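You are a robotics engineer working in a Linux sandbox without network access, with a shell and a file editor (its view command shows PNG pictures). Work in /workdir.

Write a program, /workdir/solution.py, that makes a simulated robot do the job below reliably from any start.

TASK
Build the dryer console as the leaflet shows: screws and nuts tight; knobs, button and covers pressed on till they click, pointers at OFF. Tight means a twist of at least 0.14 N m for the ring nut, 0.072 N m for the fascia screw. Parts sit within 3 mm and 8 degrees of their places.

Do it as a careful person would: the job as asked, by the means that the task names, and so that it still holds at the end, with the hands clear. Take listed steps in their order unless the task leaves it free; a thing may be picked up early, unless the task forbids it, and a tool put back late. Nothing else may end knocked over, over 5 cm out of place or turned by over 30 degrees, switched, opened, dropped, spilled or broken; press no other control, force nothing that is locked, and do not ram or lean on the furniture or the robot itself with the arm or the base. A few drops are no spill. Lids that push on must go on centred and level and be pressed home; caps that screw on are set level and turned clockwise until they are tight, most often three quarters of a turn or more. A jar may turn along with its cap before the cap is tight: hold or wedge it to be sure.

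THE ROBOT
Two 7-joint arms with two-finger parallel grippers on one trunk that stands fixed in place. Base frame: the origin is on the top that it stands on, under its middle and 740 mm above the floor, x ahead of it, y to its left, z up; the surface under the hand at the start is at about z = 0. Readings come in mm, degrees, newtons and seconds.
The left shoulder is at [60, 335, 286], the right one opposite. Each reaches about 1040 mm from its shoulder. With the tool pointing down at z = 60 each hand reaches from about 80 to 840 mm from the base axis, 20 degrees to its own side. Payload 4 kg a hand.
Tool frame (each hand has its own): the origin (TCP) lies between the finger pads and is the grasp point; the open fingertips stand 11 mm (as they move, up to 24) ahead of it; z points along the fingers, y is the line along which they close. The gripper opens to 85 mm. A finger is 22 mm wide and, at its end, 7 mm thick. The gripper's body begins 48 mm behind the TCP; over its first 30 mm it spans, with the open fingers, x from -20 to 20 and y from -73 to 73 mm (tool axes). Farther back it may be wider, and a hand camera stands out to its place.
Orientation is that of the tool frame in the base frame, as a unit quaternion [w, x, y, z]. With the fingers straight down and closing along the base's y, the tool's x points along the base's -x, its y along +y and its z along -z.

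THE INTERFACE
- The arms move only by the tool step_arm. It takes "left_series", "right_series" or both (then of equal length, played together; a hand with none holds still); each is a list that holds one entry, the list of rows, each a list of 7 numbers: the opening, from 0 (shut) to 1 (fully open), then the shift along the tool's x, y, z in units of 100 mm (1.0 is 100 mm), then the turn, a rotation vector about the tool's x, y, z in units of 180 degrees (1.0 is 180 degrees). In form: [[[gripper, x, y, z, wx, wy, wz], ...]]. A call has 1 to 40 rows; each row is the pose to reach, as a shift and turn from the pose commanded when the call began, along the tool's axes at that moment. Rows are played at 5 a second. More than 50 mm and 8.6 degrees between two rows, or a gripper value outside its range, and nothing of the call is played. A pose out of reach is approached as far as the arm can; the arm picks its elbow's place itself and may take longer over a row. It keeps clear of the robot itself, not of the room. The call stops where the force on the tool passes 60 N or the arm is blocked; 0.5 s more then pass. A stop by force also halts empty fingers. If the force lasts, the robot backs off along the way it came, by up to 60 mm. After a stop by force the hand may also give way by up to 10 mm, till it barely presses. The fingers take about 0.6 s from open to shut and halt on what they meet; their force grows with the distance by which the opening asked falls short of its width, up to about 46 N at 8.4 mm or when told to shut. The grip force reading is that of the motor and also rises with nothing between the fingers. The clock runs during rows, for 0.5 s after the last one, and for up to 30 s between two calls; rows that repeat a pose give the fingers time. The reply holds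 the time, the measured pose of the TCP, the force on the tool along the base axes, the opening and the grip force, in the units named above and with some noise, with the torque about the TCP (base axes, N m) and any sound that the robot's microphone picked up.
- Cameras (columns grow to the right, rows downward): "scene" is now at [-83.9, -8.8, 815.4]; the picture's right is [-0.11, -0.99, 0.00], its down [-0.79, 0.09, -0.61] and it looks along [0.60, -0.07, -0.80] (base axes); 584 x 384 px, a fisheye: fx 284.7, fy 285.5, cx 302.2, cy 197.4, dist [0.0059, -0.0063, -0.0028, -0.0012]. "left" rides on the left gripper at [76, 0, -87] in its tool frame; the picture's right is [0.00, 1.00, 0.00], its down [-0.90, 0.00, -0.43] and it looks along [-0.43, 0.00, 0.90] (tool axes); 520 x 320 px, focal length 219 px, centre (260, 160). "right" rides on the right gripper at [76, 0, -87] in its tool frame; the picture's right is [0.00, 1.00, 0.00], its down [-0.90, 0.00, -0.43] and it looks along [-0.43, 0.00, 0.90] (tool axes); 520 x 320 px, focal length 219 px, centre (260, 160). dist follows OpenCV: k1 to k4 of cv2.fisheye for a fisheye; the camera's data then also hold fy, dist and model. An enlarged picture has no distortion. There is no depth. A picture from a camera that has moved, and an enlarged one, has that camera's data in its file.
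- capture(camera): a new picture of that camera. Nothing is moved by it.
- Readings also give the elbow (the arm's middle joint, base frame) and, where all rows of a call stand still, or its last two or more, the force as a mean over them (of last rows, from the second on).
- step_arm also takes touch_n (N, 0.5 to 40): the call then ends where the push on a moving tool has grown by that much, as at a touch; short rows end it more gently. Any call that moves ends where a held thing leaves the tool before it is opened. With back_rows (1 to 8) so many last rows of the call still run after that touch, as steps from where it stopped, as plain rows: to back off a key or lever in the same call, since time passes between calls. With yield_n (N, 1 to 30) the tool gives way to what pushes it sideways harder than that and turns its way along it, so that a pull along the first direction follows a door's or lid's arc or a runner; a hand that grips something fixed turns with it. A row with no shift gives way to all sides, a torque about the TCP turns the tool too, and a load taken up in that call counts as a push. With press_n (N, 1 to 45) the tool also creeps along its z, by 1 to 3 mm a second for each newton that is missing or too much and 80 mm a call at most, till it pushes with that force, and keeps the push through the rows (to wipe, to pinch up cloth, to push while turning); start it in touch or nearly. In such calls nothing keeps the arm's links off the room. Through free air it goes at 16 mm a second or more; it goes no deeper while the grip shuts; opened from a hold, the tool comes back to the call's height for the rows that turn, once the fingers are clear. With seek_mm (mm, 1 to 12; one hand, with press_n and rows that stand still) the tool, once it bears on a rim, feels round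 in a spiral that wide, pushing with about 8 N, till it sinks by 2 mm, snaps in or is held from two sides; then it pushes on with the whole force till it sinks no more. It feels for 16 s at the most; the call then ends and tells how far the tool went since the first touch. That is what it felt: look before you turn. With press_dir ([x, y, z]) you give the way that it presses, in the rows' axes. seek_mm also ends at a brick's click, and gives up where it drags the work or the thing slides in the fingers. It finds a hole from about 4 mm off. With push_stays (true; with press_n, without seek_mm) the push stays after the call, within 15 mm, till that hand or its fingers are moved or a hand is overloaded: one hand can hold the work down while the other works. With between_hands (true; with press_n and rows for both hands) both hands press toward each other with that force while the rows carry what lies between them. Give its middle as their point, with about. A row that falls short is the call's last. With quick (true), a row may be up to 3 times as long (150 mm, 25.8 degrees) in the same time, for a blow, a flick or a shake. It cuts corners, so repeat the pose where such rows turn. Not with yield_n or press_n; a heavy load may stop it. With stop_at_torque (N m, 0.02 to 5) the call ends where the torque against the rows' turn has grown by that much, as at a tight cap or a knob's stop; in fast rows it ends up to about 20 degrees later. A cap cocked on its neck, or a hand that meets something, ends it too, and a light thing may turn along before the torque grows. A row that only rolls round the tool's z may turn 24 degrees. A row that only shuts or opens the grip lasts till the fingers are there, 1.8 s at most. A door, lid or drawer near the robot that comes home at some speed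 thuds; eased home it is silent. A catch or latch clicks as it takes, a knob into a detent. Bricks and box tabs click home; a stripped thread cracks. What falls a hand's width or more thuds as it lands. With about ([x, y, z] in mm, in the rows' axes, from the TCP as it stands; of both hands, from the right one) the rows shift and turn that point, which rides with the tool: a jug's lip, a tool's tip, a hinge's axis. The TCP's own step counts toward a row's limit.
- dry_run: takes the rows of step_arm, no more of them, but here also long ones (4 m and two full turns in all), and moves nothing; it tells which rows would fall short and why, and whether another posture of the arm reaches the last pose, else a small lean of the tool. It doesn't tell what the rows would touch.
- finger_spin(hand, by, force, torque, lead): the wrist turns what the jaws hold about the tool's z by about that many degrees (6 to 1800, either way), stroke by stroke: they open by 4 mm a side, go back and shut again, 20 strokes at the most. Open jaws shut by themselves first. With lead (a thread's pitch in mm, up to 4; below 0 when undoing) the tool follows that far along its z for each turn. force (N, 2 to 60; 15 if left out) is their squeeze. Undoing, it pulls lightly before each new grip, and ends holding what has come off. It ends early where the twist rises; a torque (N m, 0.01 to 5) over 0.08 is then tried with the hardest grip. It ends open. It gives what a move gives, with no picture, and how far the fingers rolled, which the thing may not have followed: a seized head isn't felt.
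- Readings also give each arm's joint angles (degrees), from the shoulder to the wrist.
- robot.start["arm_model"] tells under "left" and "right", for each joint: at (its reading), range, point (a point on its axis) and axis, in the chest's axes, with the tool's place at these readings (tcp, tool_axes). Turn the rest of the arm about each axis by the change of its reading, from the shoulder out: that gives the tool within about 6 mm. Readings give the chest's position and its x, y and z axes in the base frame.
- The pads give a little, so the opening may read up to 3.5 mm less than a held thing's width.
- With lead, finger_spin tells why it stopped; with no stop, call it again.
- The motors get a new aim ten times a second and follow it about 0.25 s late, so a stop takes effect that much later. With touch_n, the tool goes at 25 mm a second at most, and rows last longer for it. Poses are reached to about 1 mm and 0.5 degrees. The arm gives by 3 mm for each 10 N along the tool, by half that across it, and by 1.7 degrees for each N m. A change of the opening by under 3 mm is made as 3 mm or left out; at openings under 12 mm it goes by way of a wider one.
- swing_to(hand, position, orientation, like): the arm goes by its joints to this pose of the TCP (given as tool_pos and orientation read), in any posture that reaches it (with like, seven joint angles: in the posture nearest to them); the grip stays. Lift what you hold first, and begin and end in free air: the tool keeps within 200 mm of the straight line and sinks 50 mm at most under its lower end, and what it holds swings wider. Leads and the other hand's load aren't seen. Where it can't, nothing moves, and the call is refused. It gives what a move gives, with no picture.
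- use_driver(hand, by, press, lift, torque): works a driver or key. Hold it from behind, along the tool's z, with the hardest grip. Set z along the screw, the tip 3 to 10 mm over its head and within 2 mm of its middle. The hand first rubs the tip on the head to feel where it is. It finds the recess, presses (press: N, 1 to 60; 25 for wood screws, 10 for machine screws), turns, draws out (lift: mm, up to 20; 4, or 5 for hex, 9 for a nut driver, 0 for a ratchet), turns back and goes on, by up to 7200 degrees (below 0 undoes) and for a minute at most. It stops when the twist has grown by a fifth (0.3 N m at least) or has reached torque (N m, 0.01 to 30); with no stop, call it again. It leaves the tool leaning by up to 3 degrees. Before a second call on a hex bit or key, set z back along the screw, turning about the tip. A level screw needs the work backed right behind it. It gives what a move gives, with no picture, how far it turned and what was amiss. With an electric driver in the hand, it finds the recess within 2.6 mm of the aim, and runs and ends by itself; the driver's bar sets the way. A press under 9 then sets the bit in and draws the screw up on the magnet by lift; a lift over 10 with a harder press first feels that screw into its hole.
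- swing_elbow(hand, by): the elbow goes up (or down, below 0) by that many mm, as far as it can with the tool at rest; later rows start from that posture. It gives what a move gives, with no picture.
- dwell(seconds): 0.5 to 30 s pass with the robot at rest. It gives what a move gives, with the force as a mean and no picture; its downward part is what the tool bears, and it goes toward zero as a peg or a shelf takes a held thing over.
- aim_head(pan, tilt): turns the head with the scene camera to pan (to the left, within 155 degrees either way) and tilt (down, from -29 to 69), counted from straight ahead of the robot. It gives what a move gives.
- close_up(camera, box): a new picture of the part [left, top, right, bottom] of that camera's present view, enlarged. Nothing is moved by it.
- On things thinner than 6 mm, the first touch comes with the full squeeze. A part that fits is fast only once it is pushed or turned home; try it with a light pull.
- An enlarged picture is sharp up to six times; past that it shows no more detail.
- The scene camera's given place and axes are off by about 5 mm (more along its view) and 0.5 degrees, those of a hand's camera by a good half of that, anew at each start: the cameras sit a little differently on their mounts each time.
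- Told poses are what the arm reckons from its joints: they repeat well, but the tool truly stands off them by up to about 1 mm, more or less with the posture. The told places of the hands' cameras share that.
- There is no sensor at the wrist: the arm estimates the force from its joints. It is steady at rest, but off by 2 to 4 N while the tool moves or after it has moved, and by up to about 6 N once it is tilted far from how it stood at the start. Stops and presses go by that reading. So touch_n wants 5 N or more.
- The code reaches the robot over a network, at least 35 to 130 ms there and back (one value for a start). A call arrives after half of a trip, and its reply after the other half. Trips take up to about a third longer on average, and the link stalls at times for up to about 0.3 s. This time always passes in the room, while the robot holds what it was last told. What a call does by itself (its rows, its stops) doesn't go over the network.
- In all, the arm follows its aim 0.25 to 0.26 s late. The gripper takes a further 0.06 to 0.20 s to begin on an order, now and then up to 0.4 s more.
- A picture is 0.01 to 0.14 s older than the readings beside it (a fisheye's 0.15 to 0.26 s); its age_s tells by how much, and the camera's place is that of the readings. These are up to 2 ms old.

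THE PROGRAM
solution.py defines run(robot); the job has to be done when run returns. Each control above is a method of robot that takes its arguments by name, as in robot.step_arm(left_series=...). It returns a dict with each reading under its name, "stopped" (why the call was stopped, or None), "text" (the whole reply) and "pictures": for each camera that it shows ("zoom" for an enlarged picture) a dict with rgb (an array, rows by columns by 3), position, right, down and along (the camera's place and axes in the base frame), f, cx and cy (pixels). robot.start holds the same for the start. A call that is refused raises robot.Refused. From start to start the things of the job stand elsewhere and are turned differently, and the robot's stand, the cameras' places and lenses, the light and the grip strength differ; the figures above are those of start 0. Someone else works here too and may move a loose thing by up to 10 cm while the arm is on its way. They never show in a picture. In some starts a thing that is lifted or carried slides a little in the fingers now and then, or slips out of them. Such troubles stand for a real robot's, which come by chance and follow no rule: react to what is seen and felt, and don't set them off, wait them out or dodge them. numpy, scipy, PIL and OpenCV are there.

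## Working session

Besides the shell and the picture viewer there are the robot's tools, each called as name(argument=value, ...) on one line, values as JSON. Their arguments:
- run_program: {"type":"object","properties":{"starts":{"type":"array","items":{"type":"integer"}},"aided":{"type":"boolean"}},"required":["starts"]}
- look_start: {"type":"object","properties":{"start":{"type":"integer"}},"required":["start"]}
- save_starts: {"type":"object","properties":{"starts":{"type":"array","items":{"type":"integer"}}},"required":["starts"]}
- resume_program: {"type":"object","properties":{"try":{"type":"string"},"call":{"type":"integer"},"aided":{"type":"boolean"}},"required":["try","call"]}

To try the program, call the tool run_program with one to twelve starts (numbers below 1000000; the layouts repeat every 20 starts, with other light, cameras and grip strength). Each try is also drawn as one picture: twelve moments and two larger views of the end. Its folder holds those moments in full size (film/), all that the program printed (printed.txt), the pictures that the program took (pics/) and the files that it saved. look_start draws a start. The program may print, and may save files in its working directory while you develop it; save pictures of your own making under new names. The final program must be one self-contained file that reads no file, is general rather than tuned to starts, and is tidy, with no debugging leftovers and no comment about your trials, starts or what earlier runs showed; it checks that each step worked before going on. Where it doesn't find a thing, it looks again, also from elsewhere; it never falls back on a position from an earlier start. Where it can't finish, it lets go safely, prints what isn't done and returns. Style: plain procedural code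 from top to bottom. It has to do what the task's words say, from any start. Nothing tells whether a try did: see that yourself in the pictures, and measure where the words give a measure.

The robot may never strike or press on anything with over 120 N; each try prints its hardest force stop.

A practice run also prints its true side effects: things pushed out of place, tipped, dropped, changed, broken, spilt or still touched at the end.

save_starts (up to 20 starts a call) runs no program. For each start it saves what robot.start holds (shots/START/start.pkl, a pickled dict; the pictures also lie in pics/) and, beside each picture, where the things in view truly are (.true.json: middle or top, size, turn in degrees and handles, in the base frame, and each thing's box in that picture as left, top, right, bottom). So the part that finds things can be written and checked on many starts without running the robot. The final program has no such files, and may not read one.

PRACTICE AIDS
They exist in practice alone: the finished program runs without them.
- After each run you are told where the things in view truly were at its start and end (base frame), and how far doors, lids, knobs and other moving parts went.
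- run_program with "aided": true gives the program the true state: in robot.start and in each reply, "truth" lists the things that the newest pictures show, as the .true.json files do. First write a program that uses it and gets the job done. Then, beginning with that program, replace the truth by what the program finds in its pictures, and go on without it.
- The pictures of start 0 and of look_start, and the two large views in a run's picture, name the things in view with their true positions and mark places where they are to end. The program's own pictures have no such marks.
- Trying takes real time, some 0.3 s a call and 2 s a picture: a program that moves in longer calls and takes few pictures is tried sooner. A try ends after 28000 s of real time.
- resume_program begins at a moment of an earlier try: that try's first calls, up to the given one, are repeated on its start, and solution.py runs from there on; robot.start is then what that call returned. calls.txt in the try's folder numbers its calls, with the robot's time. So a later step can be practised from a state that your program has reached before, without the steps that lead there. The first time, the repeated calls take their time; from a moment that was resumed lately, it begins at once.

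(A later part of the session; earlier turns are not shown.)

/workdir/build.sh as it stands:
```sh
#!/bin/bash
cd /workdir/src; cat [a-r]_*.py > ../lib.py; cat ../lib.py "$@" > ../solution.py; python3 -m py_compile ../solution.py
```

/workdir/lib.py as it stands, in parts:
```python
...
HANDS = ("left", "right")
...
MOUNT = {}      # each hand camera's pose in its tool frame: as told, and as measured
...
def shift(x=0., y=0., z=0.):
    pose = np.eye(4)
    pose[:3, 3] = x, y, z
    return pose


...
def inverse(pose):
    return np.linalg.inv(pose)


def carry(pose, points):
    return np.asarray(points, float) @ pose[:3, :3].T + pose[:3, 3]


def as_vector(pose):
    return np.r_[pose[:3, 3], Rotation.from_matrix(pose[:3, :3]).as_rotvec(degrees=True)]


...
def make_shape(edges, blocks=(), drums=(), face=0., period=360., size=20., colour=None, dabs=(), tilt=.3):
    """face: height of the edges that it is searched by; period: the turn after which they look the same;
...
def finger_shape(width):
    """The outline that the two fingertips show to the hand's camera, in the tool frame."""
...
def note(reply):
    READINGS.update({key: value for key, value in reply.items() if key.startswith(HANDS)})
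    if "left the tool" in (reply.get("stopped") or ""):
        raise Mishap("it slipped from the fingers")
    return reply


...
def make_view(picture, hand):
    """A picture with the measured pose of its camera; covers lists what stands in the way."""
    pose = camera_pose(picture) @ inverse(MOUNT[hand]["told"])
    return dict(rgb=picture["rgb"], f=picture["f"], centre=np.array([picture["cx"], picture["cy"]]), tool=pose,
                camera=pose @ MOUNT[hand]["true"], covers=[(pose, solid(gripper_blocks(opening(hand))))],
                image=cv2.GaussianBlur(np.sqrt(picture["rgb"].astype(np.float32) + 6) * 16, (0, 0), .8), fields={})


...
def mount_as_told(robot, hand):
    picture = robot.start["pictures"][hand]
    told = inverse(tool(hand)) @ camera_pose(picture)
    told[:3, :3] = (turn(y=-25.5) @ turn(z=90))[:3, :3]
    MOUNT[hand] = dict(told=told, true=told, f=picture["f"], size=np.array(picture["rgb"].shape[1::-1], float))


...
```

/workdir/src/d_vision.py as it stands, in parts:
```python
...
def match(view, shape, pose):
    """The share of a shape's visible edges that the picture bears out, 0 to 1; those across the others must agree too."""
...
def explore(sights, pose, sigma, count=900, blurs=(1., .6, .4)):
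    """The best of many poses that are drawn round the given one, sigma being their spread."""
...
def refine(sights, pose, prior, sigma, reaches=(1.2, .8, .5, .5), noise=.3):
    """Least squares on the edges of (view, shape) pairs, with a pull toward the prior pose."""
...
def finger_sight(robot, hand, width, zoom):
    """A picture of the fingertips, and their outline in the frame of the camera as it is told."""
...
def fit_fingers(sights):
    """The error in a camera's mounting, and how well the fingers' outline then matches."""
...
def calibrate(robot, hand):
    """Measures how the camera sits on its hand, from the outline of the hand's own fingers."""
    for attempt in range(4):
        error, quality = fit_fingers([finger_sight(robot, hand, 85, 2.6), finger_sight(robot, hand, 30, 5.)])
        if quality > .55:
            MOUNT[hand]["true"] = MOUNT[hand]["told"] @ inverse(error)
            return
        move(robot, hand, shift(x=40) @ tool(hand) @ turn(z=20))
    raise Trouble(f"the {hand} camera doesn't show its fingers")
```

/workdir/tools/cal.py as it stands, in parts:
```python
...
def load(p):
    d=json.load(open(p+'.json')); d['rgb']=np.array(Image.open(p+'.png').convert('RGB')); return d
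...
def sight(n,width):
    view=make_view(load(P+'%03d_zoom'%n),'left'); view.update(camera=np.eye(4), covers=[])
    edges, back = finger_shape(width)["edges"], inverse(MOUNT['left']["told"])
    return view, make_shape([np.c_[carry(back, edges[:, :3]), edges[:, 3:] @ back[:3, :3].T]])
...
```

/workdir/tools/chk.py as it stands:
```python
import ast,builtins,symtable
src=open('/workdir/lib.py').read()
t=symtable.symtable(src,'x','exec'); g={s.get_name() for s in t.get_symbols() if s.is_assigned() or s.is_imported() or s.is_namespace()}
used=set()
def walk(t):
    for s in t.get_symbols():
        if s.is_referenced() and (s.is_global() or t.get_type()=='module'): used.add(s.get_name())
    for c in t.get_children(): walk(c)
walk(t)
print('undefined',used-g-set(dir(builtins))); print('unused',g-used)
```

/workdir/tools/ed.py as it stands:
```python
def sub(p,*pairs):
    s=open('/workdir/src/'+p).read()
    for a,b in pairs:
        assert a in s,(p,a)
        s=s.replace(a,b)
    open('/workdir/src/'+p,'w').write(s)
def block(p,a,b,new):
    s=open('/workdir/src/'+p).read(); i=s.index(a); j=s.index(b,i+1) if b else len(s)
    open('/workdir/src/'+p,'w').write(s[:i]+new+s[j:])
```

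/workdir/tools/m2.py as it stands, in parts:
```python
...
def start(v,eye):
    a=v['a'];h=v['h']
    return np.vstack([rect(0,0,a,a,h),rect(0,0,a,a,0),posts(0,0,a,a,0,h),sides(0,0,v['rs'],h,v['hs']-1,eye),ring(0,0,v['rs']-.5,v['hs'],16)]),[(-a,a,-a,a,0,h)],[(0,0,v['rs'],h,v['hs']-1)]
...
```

View /workdir/view/a.png

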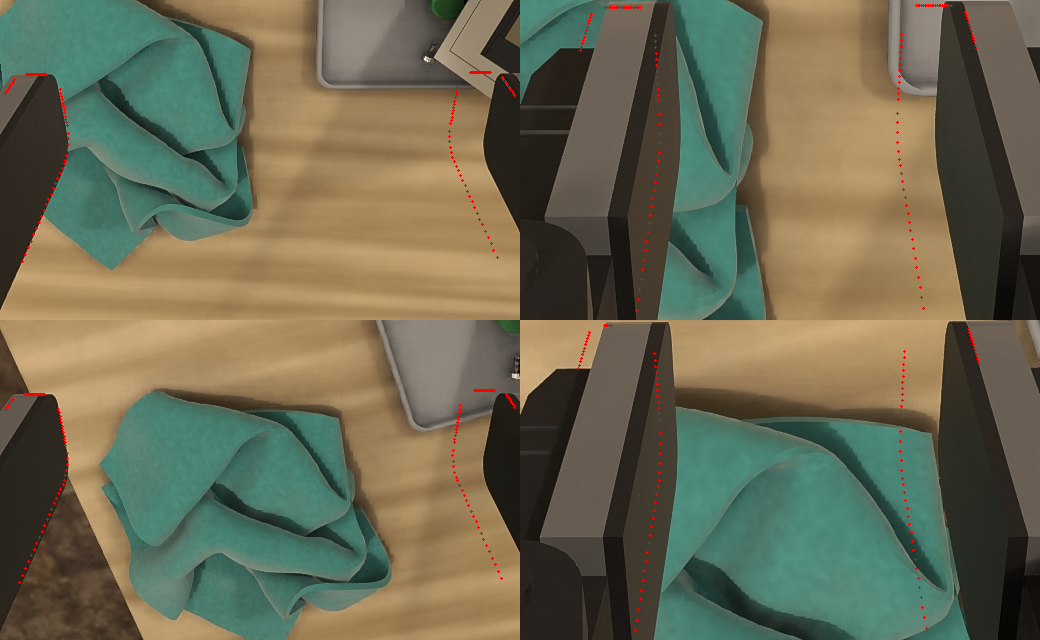

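```bash
cd /workdir && cat > tools/cal3.py <<'E'
import sys; sys.path.insert(0,'/workdir/tools')
from cal import *
for a,b in ((6,8),(12,14),(18,20),(24,26)):
    sights=[sight(a,85),sight(b,30)]
    for depth in (-7,0):
        error = explore(sights, shift(z=depth), [2.5, 2.5, 3.5, .01, .01, .01], 6000, (.5, .3, .2))
        e = refine(sights, error, np.eye(4), [2, 2, 4, .3, .3, .3], (.6, .5, .3, .2, .2), .1)
        print(a,depth,as_vector(e).round(2),[round(match(*x,e),2) for x in sights],(MOUNT['left']['told']@inverse(e))[:3,3].round(1))
E
python3 tools/cal3.py; cat > tools/cal4.py <<'E'
import sys,glob,os; sys.path.insert(0,'/workdir/tools')
import json
from cal import *
import cal
seen=set(); rows=[]
for run in sorted(glob.glob('/workdir/runs/0[34]*_start*'),reverse=True):
    k=run.split('start')[-1]
    if k in seen: continue
    zs=sorted(glob.glob(run+'/pics/0[012]?_zoom.json'))[:2]
    if len(zs)<2: continue
    js=[json.load(open(z)) for z in zs]
    if abs(js[0]['f']-568.6)>30 or abs(js[1]['f']-1093)>50: continue
    seen.add(k); rows.append((k,[round(j['f']) for j in js]))
print(len(rows),rows[:3])
E
python3 tools/cal4.py | tail -1
```

```text
[[  0.    -0.9   -0.43  79.4 ]
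 [  1.     0.     0.     0.76]
 [  0.    -0.43   0.9  -85.9 ]
 [  0.     0.     0.     1.  ]]
6 -7 [ 2.37 -7.65 -8.23 -0.41  0.38 -0.22] [0.91, 0.0] [ 69.   -1.7 -81.7]
6 0 [ 2.37 -7.65 -8.23 -0.41  0.38 -0.22] [0.91, 0.0] [ 69.   -1.7 -81.7]
12 -7 [ 1.67 -5.6  -8.72  0.66  0.66 -0.28] [0.89, 0.0] [ 70.5  -1.  -80.6]
12 0 [ 1.64 -5.57 -8.73  0.67  0.67 -0.29] [0.89, 0.0] [ 70.6  -1.  -80.5]
18 -7 [ 3.01 -7.06 -7.76 -0.12  0.17 -0.05] [0.89, 0.0] [ 69.7  -2.3 -81.9]
18 0 [ 3.01 -7.06 -7.76 -0.12  0.17 -0.05] [0.89, 0.0] [ 69.7  -2.3 -81.9]
24 -7 [ 2.79 -6.53 -8.28  0.15  0.24 -0.13] [0.83, 0.0] [ 69.9  -2.1 -81.3]
24 0 [ 1.86 -5.17 -7.76  0.77  0.48 -0.2 ] [0.63, 0.0] [ 71.3  -1.2 -81.2]
37 [('136', [569, 1094]), ('123', [569, 1094]), ('122', [569, 1094])]
```

```bash
cd /workdir && cat > /tmp/e.py <<'E'
import sys; sys.path.insert(0,'/workdir/tools')
from ed import sub
sub('d_vision.py',('''        error, quality = fit_fingers([finger_sight(robot, hand, 85, 2.6), finger_sight(robot, hand, 30, 5.)])
        if quality > .55:
            MOUNT[hand]["true"] = MOUNT[hand]["told"] @ inverse(error)
            return
''','''        sights = []
        for width, zoom in ((85, 2.6), (30, 5.)):
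            sights.append(finger_sight(robot, hand, width, zoom * .85 ** attempt))
            error, quality = fit_fingers(sights)
            MOUNT[hand]["true"] = MOUNT[hand]["told"] @ (inverse(error) if quality > .55 else np.eye(4))
        if quality > .55:
            return
'''),('''from the outline of the hand's own fingers."""''','''from the outline of its fingers; the first fit aims the second picture."""'''))
E
python3 /tmp/e.py && ./build.sh && tail -16 src/d_vision.py; nproc
```

```text
def calibrate(robot, hand):
    """Measures how the camera sits on its hand, from the outline of its fingers; the first fit aims the second picture."""
    for attempt in range(4):
        sights = []
        for width, zoom in ((85, 2.6), (30, 5.)):
            sights.append(finger_sight(robot, hand, width, zoom * .85 ** attempt))
            error, quality = fit_fingers(sights)
            MOUNT[hand]["true"] = MOUNT[hand]["told"] @ (inverse(error) if quality > .55 else np.eye(4))
        if quality > .55:
            return
        move(robot, hand, shift(x=40) @ tool(hand) @ turn(z=20))
    raise Trouble(f"the {hand} camera doesn't show its fingers")


2
```

run_program(starts=[136])

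```text
start 136: the program ran to its end; ended at 39 s after 35 calls; force stops 0; side effects: none; picture: runs/051_start136/film.png
truly, at the start (base frame, mm): console housing middle [449.0, -144.0, 17.0], turned 87.0 degrees; timer switch middle [562.0, -558.0, 32.0], turned 87.0 degrees; heat switch middle [490.0, -554.0, 32.0], turned 87.0 degrees; signal switch middle [634.0, -561.0, 32.0], turned 87.0 degrees; buzzer middle [641.0, -477.0, 17.0], turned 87.0 degrees; time display middle [566.0, -473.0, 21.0], turned 87.0 degrees; start switch middle [497.0, -469.0, 26.0], turned 87.0 degrees; console fascia middle [635.0, -144.0, 19.0], turned 81.0 degrees; control knob middle [674.0, 142.0, 17.0], turned 90.0 degrees; ring nut middle [609.0, 199.0, 8.0], turned 90.0 degrees; control knob middle [647.0, 194.0, 17.0], turned 157.0 degrees; end cover middle [404.0, -547.0, 15.0], turned 87.0 degrees; fascia screw middle [291.0, 87.0, 4.0], turned 172.0 degrees; end cover middle [408.0, -463.0, 15.0], turned 87.0 degrees; dryer console leaflet middle [571.0, 45.0, 162.0], turned 152.0 degrees; switch tray middle [514.0, -510.0, 6.0], turned 87.0 degrees
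truly, at the end (base frame, mm): console housing middle [449.0, -144.0, 17.0], turned 87.0 degrees; timer switch middle [562.0, -558.0, 32.0], turned 87.0 degrees; heat switch middle [490.0, -554.0, 32.0], turned 87.0 degrees; signal switch middle [634.0, -561.0, 32.0], turned 87.0 degrees; buzzer middle [641.0, -477.0, 17.0], turned 87.0 degrees; time display middle [566.0, -473.0, 21.0], turned 87.0 degrees; start switch middle [497.0, -469.0, 26.0], turned 87.0 degrees; console fascia middle [635.0, -144.0, 19.0], turned 81.0 degrees; control knob middle [674.0, 142.0, 17.0], turned 90.0 degrees; control knob middle [647.0, 194.0, 17.0], turned 157.0 degrees; end cover middle [404.0, -547.0, 15.0], turned 87.0 degrees; fascia screw middle [291.0, 87.0, 4.0], turned 172.0 degrees; end cover middle [408.0, -463.0, 15.0], turned 87.0 degrees; dryer console leaflet middle [571.0, 45.0, 162.0], turned 152.0 degrees; switch tray middle [514.0, -510.0, 6.0], turned 87.0 degrees; fascia rest middle [634.0, -144.0, 8.0], turned 81.0 degrees
Stopped: the leaflet's stand isn't in its place and may be in the arms' way. Not fitted: 1 timer switch, 1 heat switch, 1 signal switch, 1 buzzer, 1 time display, 1 start switch, 1 fascia, 2 fascia screw, 3 ring nut, 1 start button, 3 control knob, 2 end cover.
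```

save_starts(starts=[200,201,202,203,204,205,206,207,208,209,210,211,212,213,214,215,217,218,219,220])

```text
shots/200: start.pkl, pics/000_scene.true.json, pics/000_right.true.json, pics/000_left.true.json
shots/201: start.pkl, pics/000_scene.true.json, pics/000_right.true.json, pics/000_left.true.json
shots/202: start.pkl, pics/000_scene.true.json, pics/000_right.true.json, pics/000_left.true.json
shots/203: start.pkl, pics/000_scene.true.json, pics/000_right.true.json, pics/000_left.true.json
shots/204: start.pkl, pics/000_scene.true.json, pics/000_right.true.json, pics/000_left.true.json
shots/205: start.pkl, pics/000_scene.true.json, pics/000_right.true.json, pics/000_left.true.json
shots/206: start.pkl, pics/000_scene.true.json, pics/000_right.true.json, pics/000_left.true.json
shots/207: start.pkl, pics/000_scene.true.json, pics/000_right.true.json, pics/000_left.true.json
shots/208: start.pkl, pics/000_scene.true.json, pics/000_right.true.json, pics/000_left.true.json
shots/209: start.pkl, pics/000_scene.true.json, pics/000_right.true.json, pics/000_left.true.json
shots/210: start.pkl, pics/000_scene.true.json, pics/000_right.true.json, pics/000_left.true.json
shots/211: start.pkl, pics/000_scene.true.json, pics/000_right.true.json, pics/000_left.true.json
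shots/212: start.pkl, pics/000_scene.true.json, pics/000_right.true.json, pics/000_left.true.json
shots/213: start.pkl, pics/000_scene.true.json, pics/000_right.true.json, pics/000_left.true.json
shots/214: start.pkl, pics/000_scene.true.json, pics/000_right.true.json, pics/000_left.true.json
shots/215: start.pkl, pics/000_scene.true.json, pics/000_right.true.json, pics/000_left.true.json
shots/217: start.pkl, pics/000_scene.true.json, pics/000_right.true.json, pics/000_left.true.json
shots/218: start.pkl, pics/000_scene.true.json, pics/000_right.true.json, pics/000_left.true.json
shots/219: start.pkl, pics/000_scene.true.json, pics/000_right.true.json, pics/000_left.true.json
shots/220: start.pkl, pics/000_scene.true.json, pics/000_right.true.json, pics/000_left.true.json
```

```bash
cd /workdir && cat > tools/cal5.py <<'E'
import sys,json,glob,pickle,types; sys.path.insert(0,'/workdir')
from lib import *
def est(st):
    out=[]
    robot=types.SimpleNamespace(start=st); note(st)
    for hand in HANDS:
        mount_as_told(robot,hand)
        p=dict(st['pictures'][hand]); b=p['rgb'].mean(); p['rgb']=cv2.resize(p['rgb'],None,fx=2,fy=2,interpolation=cv2.INTER_CUBIC)
        for k in ('f','cx','cy'): p[k]*=2
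        view=make_view(p,hand); view.update(camera=np.eye(4), covers=[])
        edges, back = finger_shape(85)["edges"], inverse(MOUNT[hand]["told"])
        e,q=fit_fingers([(view, make_shape([np.c_[carry(back, edges[:, :3]), edges[:, 3:] @ back[:3, :3].T]]))])
        out.append('%s |%.1f| q%.2f b%d'%(e[:3,3].round(1).tolist(),np.linalg.norm(e[:3,3]),q,b))
    return out
for k in sys.argv[1:]:
    print(k,*est(pickle.load(open('/workdir/shots/%s/start.pkl'%k,'rb'))),sep='   ')
E
python3 tools/cal5.py $(ls shots | sort -n)
```

```text
0   [-0.8, -2.8, -0.3] |2.9| q0.76 b111   [-1.8, 0.4, 3.3] |3.8| q0.80 b118
1   [3.0, -2.9, -2.8] |5.0| q0.77 b122   [1.5, 0.3, 5.4] |5.6| q0.82 b109
2   [3.9, -1.6, -1.1] |4.3| q0.89 b85   [-0.5, -0.3, -5.3] |5.3| q0.89 b97
3   [0.4, -0.9, -2.2] |2.4| q0.74 b98   [0.3, -2.8, -1.4] |3.1| q0.81 b90
4   [4.2, -0.2, -3.2] |5.3| q0.86 b126   [1.0, -0.1, -1.7] |2.0| q0.87 b126
5   [1.1, -0.1, 3.0] |3.2| q0.88 b101   [0.7, -2.0, -2.8] |3.5| q0.82 b95
6   [1.6, 0.3, -3.4] |3.8| q0.79 b85   [0.7, -3.6, -0.0] |3.7| q0.79 b99
7   [4.0, -2.0, -4.7] |6.5| q0.83 b109   [-1.2, 0.6, -1.8] |2.2| q0.89 b127
8   [-0.5, -1.4, 6.1] |6.3| q0.85 b132   [-0.3, -3.1, -5.5] |6.4| q0.81 b121
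9   [-2.2, -0.4, -4.4] |4.9| q0.80 b110   [-1.1, -0.1, 3.8] |4.0| q0.82 b111
10   [0.7, -1.0, -0.4] |1.3| q0.80 b94   [-0.1, 1.7, -1.4] |2.2| q0.85 b106
11   [-2.9, 1.3, -5.0] |6.0| q0.89 b103   [-1.9, 0.5, 0.8] |2.2| q0.92 b111
12   [-0.7, -0.0, -7.4] |7.4| q0.88 b109   [-1.3, -3.0, 2.9] |4.4| q0.77 b106
13   [-2.0, -0.3, -0.9] |2.2| q0.92 b98   [-3.5, -2.1, -1.1] |4.2| q0.79 b107
14   [-1.7, -0.9, -2.7] |3.3| q0.74 b92   [-2.8, -0.6, 1.1] |3.0| q0.79 b124
15   [1.4, -2.7, -1.6] |3.4| q0.88 b106   [-1.8, -1.5, 5.3] |5.8| q0.79 b117
16   [2.1, -1.0, 3.9] |4.5| q0.77 b99   [0.5, -0.2, -3.1] |3.2| q0.93 b109
17   [-0.8, -0.5, -5.8] |5.9| q0.77 b105   [-0.9, 0.8, -2.8] |3.0| q0.89 b107
18   [0.7, -2.4, -6.3] |6.8| q0.84 b101   [-1.3, -3.9, 0.5] |4.2| q0.84 b98
19   [0.8, -1.1, -4.1] |4.3| q0.81 b94   [-1.2, -0.3, -1.0] |1.5| q0.86 b99
20   [-0.7, -3.6, -7.3] |8.1| q0.75 b88   [1.5, -2.4, -6.8] |7.3| q0.88 b95
21   [-2.2, -4.0, -2.1] |5.0| q0.87 b97   [-1.6, -3.3, 5.5] |6.6| q0.74 b104
29   [-0.9, -0.8, -3.6] |3.8| q0.85 b90   [-0.6, -0.3, 6.8] |6.8| q0.85 b109
36   [-1.6, -1.1, -6.9] |7.2| q0.78 b111   [1.5, -1.8, 0.1] |2.4| q0.87 b107
56   [1.7, -1.9, 2.2] |3.4| q0.77 b79   [0.4, -2.9, 1.9] |3.5| q0.84 b103
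136   [2.9, -7.5, -8.6] |11.8| q0.80 b102   [2.3, -1.5, 4.1] |5.0| q0.76 b101
200   [2.6, -4.3, -1.8] |5.4| q0.75 b94   [0.9, -0.6, -0.1] |1.1| q0.89 b98
201   [1.9, 0.7, -8.1] |8.3| q0.82 b133   [1.6, 0.3, -4.8] |5.1| q0.88 b127
202   [2.5, -3.1, -3.6] |5.4| q0.89 b112   [-0.2, -0.1, -2.2] |2.2| q0.86 b133
203   [2.2, -4.3, -3.9] |6.2| q0.79 b109   [-1.8, -0.3, -4.5] |4.9| q0.97 b129
204   [0.7, -4.2, 1.6] |4.6| q0.93 b80   [0.8, -3.6, -5.1] |6.3| q0.83 b93
205   [2.2, 2.5, -1.3] |3.6| q0.83 b97   [0.3, -1.9, 5.5] |5.8| q0.88 b104
206   [0.0, -3.5, -1.4] |3.8| q0.87 b85   [0.4, 0.6, 1.9] |2.0| q0.74 b118
207   [-0.8, -1.0, 2.7] |3.0| q0.80 b84   [-0.6, -3.5, 8.7] |9.4| q0.79 b95
208   [-1.2, -1.8, -2.1] |3.0| q0.72 b120   [-2.4, 0.0, -4.2] |4.8| q0.83 b114
209   [1.1, -0.1, 0.8] |1.4| q0.91 b98   [-2.4, 1.3, -4.2] |5.0| q0.87 b111
210   [0.9, -1.5, -0.2] |1.8| q0.80 b122   [-0.2, -1.9, 2.6] |3.3| q0.76 b105
211   [2.2, -1.4, -4.2] |5.0| q0.79 b97   [1.1, -3.5, -2.6] |4.5| q0.89 b98
212   [-1.3, -0.4, 0.2] |1.3| q0.87 b124   [-0.8, -4.6, -1.6] |4.9| q0.80 b114
213   [-0.5, -3.7, -8.4] |9.2| q0.92 b98   [0.4, -2.5, -4.9] |5.5| q0.78 b98
214   [1.1, -1.3, 0.5] |1.7| q0.73 b126   [1.8, -3.0, -2.7] |4.4| q0.86 b109
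215   [2.9, -2.2, 1.7] |4.0| q0.81 b88   [-1.0, -4.5, -0.4] |4.6| q0.91 b100
217   [0.1, 2.0, 1.0] |2.2| q0.87 b100   [1.7, -3.0, -0.3] |3.5| q0.81 b93
218   [-3.1, -0.2, 0.3] |3.1| q0.79 b89   [0.7, -1.3, 0.6] |1.5| q0.80 b95
219   [-0.7, -3.3, 0.0] |3.4| q0.79 b100   [-1.4, -2.1, -4.5] |5.2| q0.78 b97
220   [2.9, 0.4, 2.0] |3.6| q0.82 b119   [2.3, -1.1, -2.7] |3.7| q0.77 b117
1003   [-0.6, -4.9, 3.5] |6.1| q0.81 b110   [1.5, -1.6, 2.2] |3.1| q0.92 b126
```

View /workdir/runs/051_start136/film.png

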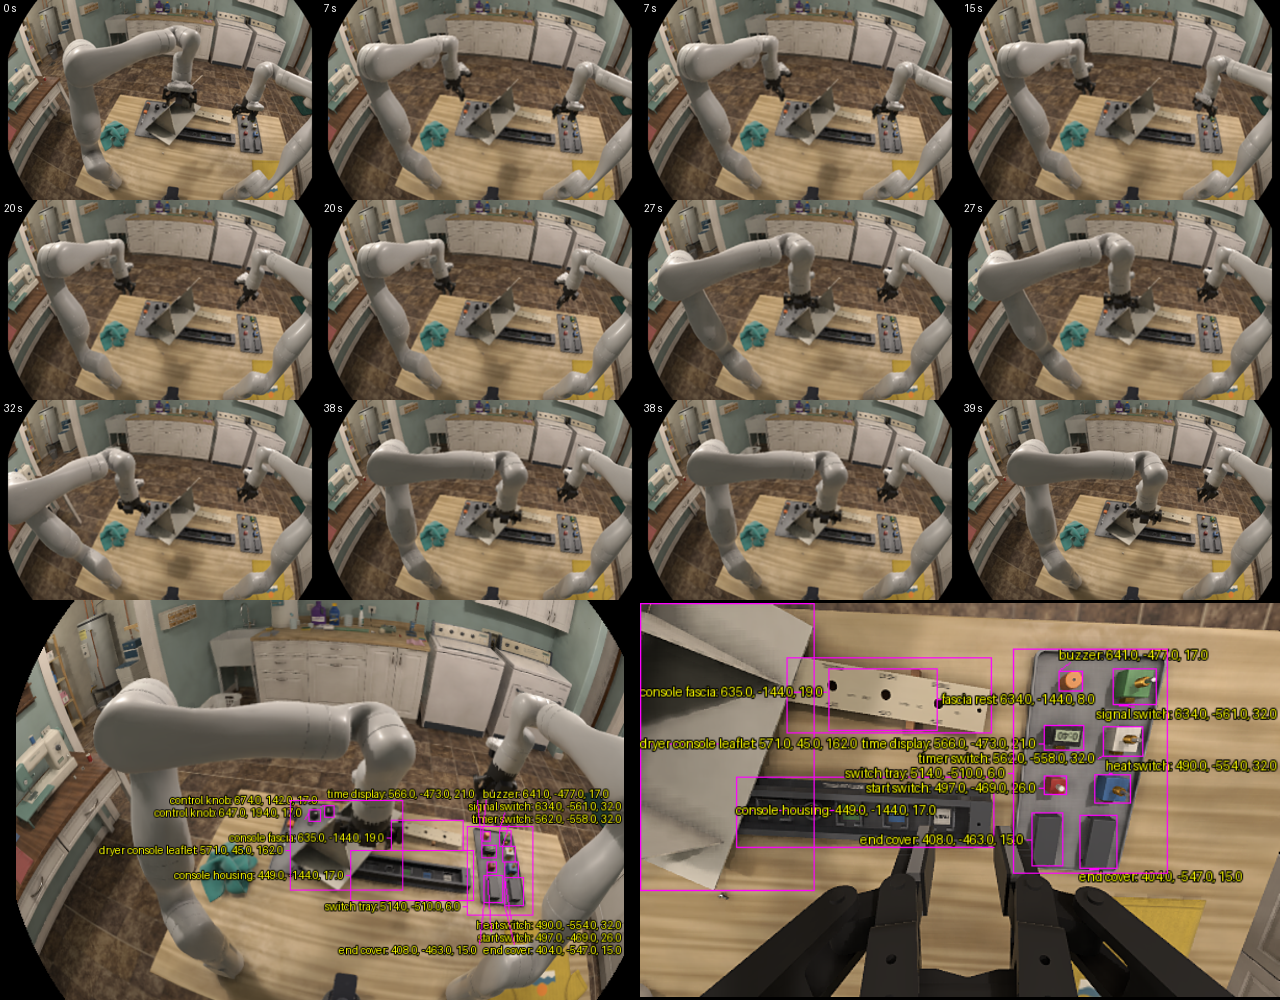

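```bash
cd /workdir && python3 tools/chk.py; cat src/a_geom.py | head -40; cat src/i_job.py; cat src/c_motion.py
```

```text
undefined set()
unused {'run', 'ANYHOW', 'BY_ITS_SHANK'}
"""Builds the dryer console as its leaflet shows.

Lengths are in mm, angles in degrees, forces in N. A pose is a 4 x 4 matrix. Every part has its origin
in the middle of its foot; its x runs along the console toward the start button, its y toward OFF.
"""
from collections import Counter
from functools import cache
from itertools import islice, product

import cv2
import numpy as np
from scipy.optimize import least_squares
from scipy.spatial import cKDTree
from scipy.spatial.transform import Rotation

HANDS = ("left", "right")
SIDE = {"left": 1, "right": -1}
SHOULDER = {"left": np.array([60., 335., 286.]), "right": np.array([60., -335., 286.])}
UPPER_ARM, FOREARM, WRIST_TO_TCP = 420.8, 314.4, 309.5
JOINT_ENDS = np.array([170., 100., 170., 140., 170., 113., 170.])
DOWN = np.diag([-1., 1., -1., 1.])

READINGS = {}   # the newest readings of the robot
GRIP = {}       # the opening last asked of each hand
MOUNT = {}      # each hand camera's pose in its tool frame: as told, and as measured
PLACE = {}      # where the housing, the trays and the leaflet were last seen
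LOOSE = []      # the loose parts that have been seen: name, pose and match of each
LOST = []       # places where a part went missing and that haven't been searched since
FAILED = []     # name and pose of the part at each attempt that failed
FITTED = []     # name and seat of each part that has been fitted
WANTED = {}     # how many parts of each name are still to be fitted
RANDOM = np.random.default_rng(0)


class Mishap(Exception):
    """An attempt went wrong; another may do better."""


class Trouble(Exception):
    """A step can't be done."""
# ---------------------------------------------------------------- the job

FASTENING = {"fascia screw": tighten, "ring nut": tighten, "start button": press, "control knob": press, "end cover": press}
RESTS = {"left": hand_pose((500, 330, 280), 180, (0, -10)), "right": hand_pose((520, -330, 310), 180, (0, -10))}


def prepare(robot):
    """Readies both arms and their cameras, and finds the housing, the trays and the leaflet."""
    note(robot.start)
    update_console()
    for hand in HANDS:
        GRIP[hand] = 85.
        mount_as_told(robot, hand)
        swing(robot, hand, RESTS[hand])
        calibrate(robot, hand)
    for x, y in ((340, 100), (330, 220), (320, 0)):
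        move(robot, "left", at_least(tool("left"), OVER_ALL), hand_pose((x, y, OVER_ALL), 180, (0, -10)), grip=85)
        note_fixture(overview(robot, "left", x, y), "leaflet")
        if "leaflet" in PLACE:
            break
    else:
        raise Trouble("the leaflet's stand isn't in its place and may be in the arms' way")
    for count, (hand, x, y) in enumerate(VIEWPOINTS, 1):
        survey(robot, hand, x, y, missing="fascia screw" if hand == "left" else None)
        if count >= 4 and "housing" in PLACE:
            return
    raise Trouble("the housing isn't to be seen")


def back_off(robot):
    """Takes both hands up from the work."""
    for hand in HANDS:
        if tool(hand)[2, 3] < LEVELS[0]:
            move(robot, hand, raised(tool(hand), LEVELS[0] - tool(hand)[2, 3]))


def install(robot, name, seat):
    """Fits one part, and goes at it again where an attempt goes wrong. Returns how many attempts did."""
    FAILED.clear()
    mishaps = 0
    for _ in range(16):
        part = None
        try:
            part = find(robot, name, seat)
            if not is_on(part, seat):
                bring(robot, part, seat)
            if is_on(part, seat):
                if name in FASTENING:
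                    FASTENING[name](robot, part, seat)
                forget(part)
                FITTED.append((name, seat))
                update_console()
                return mishaps
        except (Mishap, robot.Refused) as mishap:
            print(f"{name}: {mishap}; trying again")
            FAILED.extend([(name, part["pose"])] if part else [])
            mishaps += 1
            back_off(robot)
    raise Trouble(f"the {name} can't be fitted")


def check_seats(robot):
    """Looks over the parts that so far only stand in their seats, and puts back any that has been knocked out."""
    for _ in range(len(FITTED)):
        name, seat = FITTED.pop(0)
        update_console()
        part = dict(name=name, pose=PLACE["housing"] @ seat, match=.6)
        LOOSE.append(part)
        try:
            see_part(robot, hand_over(robot, part, 65, 50), part, tab_hidden=True)
        except Mishap as mishap:
            print(f"{name}: {mishap}")
        install(robot, name, seat)


def run(robot):
    try:
        prepare(robot)
        for name, seat in STEPS:
            if install(robot, name, seat) and WANTED["fascia"]:
                check_seats(robot)
        back_off(robot)
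        for hand in sorted(HANDS, key=lambda hand: SIDE[hand] * tool(hand)[1, 3]):
            travel(robot, hand, RESTS[hand], 85)
        print("The console is built.")
    except (Trouble, Mishap, robot.Refused) as trouble:
        print(f"Stopped: {trouble}. Not fitted: {', '.join(f'{count} {name}' for name, count in WANTED.items() if count)}.")
        back_off(robot)
# ---------------------------------------------------------------- moving the arms

def note(reply):
    READINGS.update({key: value for key, value in reply.items() if key.startswith(HANDS)})
    if "left the tool" in (reply.get("stopped") or ""):
        raise Mishap("it slipped from the fingers")
    return reply


def tool(hand):
    w, x, y, z = READINGS[hand + "_orientation"]
    pose = shift(*READINGS[hand + "_tool_pos"])
    pose[:3, :3] = Rotation.from_quat([x, y, z, w]).as_matrix()
    return pose


def opening(hand):
    return READINGS[hand + "_grip_width"]


def azimuth(hand, point):
    return bearing(np.asarray(point)[:2] - SHOULDER[hand][:2])


def hand_pose(point, yaw, lean=(0., 0.)):
    """Fingers down; at yaw 180 the camera is on the far side. lean is a level rotation vector."""
    return shift(*point) @ turn(*lean) @ turn(z=yaw) @ DOWN


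def hand_terms(hand, pose):
    """Point, yaw and lean of a pose, the yaw counted so that no move passes the wrist's end stop."""
    axis = np.cross([0, 0, -1.], pose[:3, 2])
    lean = axis[:2] / max(np.linalg.norm(axis), 1e-9) * tilt_of(pose @ DOWN)
    yaw = yaw_of(turn(*-lean) @ pose @ DOWN)
    ahead = azimuth(hand, carry(pose, [0, 0, -WRIST_TO_TCP]))
    return np.r_[pose[:3, 3], ahead + (yaw - ahead) % 360, lean]


def awkwardness(hand, pose):
    """How far the wrist is rolled from the middle of its range."""
    return abs(wrap(hand_terms(hand, pose)[3] - azimuth(hand, pose[:3, 3]) - 180))


def at_ease(hand, point):
    """Fingers down at a point, with the wrist in the middle of its range."""
    return hand_pose(point, 180 + azimuth(hand, point))


def lies_over(pose):
    return tilt_of(pose @ DOWN) > 30


def arm_pose(hand, joints):
    a, b, c, d, e, f, g = joints * SIDE[hand] ** np.arange(1, 8)
    return shift(*SHOULDER[hand]) @ turn(z=-a) @ turn(y=b) @ shift(z=UPPER_ARM) @ turn(z=c) @ turn(y=d) \
        @ shift(z=FOREARM) @ turn(z=e) @ turn(y=f) @ shift(z=WRIST_TO_TCP) @ turn(z=g + 180)


def joints_for(hand, pose):
    """The joint angles that reach a pose with the elbow up; a hand that lies over may have its wrist bent back."""
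    span = carry(pose, [0, 0, -WRIST_TO_TCP]) - SHOULDER[hand]
    bend = np.arccos(np.clip((span @ span - UPPER_ARM ** 2 - FOREARM ** 2) / (2 * UPPER_ARM * FOREARM), -1, 1))
    pitch = np.arctan2(np.hypot(*span[:2]), span[2]) - np.arctan2(FOREARM * np.sin(bend), UPPER_ARM + FOREARM * np.cos(bend))
    wrist = inverse(turn(z=bearing(span)) @ turn(y=np.degrees(pitch + bend))) @ pose @ turn(z=180)
    wrist = Rotation.from_matrix(wrist[:3, :3]).as_euler("ZYZ", degrees=True) * [SIDE[hand], 1, SIDE[hand]]
    if lies_over(pose):
        wrist = min(wrist, wrap(wrist * [1, -1, 1] + [180, 0, 180]), key=lambda angles: abs(angles).max())
    return np.r_[-SIDE[hand] * bearing(span), np.degrees(pitch), 0, np.degrees(bend), wrist]


def slack(hand, pose):
    """How many degrees the joint that is nearest to its end has left at a pose; below 0 the pose is out of reach."""
    joints = joints_for(hand, pose)
    return min(joints[3] - 22, *(JOINT_ENDS - abs(joints))[:7 if lies_over(pose) else 6])


def play(robot, hand, poses, grips=None, **options):
    """Plays poses that are given in the tool's present frame."""
    grips = grips or [GRIP[hand]] * len(poses)
    GRIP[hand] = grips[-1]
    rows = [[grip / 85] + (as_vector(pose) / [100, 100, 100, 180, 180, 180]).tolist() for grip, pose in zip(grips, poses)]
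    return note(robot.step_arm(**{hand + "_series": [rows]}, **options))


def path_through(hand, poses, step=45.):
    """Straight lines from the first pose through the others, as hand terms at most step mm and 8 degrees apart."""
    here, path = hand_terms(hand, poses[0]), []
    roll, wrist = here[3] - azimuth(hand, here) - 180, -SIDE[hand] * READINGS[hand + "_joint angles"][6]
    if abs(roll) > 130 and roll * wrist < 0:
        here[3] -= 360 * np.sign(roll)
    for pose in poses[1:]:
        way = hand_terms(hand, pose) - here
        if abs(wrap(way[3])) < 35:
            way[3] = wrap(way[3])
        count = int(max(np.linalg.norm(way[:3]) / step, (abs(way[3]) + np.linalg.norm(way[4:])) / 8)) + 1
        path += [here + way * (i + 1) / count for i in range(count)]
        here = here + way
    return path


def move(robot, hand, *goals, grip=None, step=45., rest=0, **options):
    """Goes through the goals in straight lines."""
    if grip is not None:
        GRIP[hand] = float(np.clip(grip, 0, 85))
    path = path_through(hand, [tool(hand), *goals], step)
    path += path[-1:] * rest
    while True:
        count, back = 1, inverse(tool(hand))
        while count < min(40, len(path)) and abs(path[count][3] - path[0][3]) < 140:
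            count += 1
        reply = play(robot, hand, [back @ hand_pose(t[:3], t[3], t[4:]) for t in path[:count]], **options)
        path = path[count:]
        if not path or reply["stopped"] or "out of reach" in reply["text"]:
            return reply


def set_grip(robot, hand, width, rows=1):
    GRIP[hand] = float(np.clip(width, 0, 85))
    play(robot, hand, [np.eye(4)] * rows)
    return opening(hand)


def joints_near(hand, joints, point):
    """The joint angles, changed at shoulder and elbow so that the TCP comes near a point, above all in height."""
    bearers = np.eye(7)[:, [0, 1, 3]]

    def misses(by):
        angles = joints + bearers @ by
        return np.r_[(arm_pose(hand, angles)[:3, 3] - point) * [1, 1, 5], 100 * max(0, angles[3] - JOINT_ENDS[3])]

    return joints + bearers @ least_squares(misses, np.zeros(3)).x


def swing(robot, hand, goal):
    """Brings the arm by its joints to a pose with the elbow up, in stages that keep the TCP near the straight line.
    A stage that is refused is split in two."""
    first, last, origin = np.array(READINGS[hand + "_joint angles"]), joints_for(hand, goal), tool(hand)[:3, 3]
    count = int(abs(last - first).max() / 45) + 1
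    done, shares = 0., list(np.arange(count, 0, -1) / count)
    while shares:
        joints = joints_near(hand, first + shares[-1] * (last - first), origin + shares[-1] * (goal[:3, 3] - origin))
        pose = arm_pose(hand, joints)
        x, y, z, w = Rotation.from_matrix(pose[:3, :3]).as_quat().tolist()
        try:
            note(robot.swing_to(hand=hand, position=pose[:3, 3].tolist(), orientation=[w, x, y, z], like=joints.tolist()))
        except robot.Refused:
            if shares[-1] - done > .3 / count:
                shares.append((done + shares[-1]) / 2)
                continue
            if len(shares) == 1:
                raise Mishap(f"the {hand} arm can't swing round there") from None
        done = shares.pop()
```

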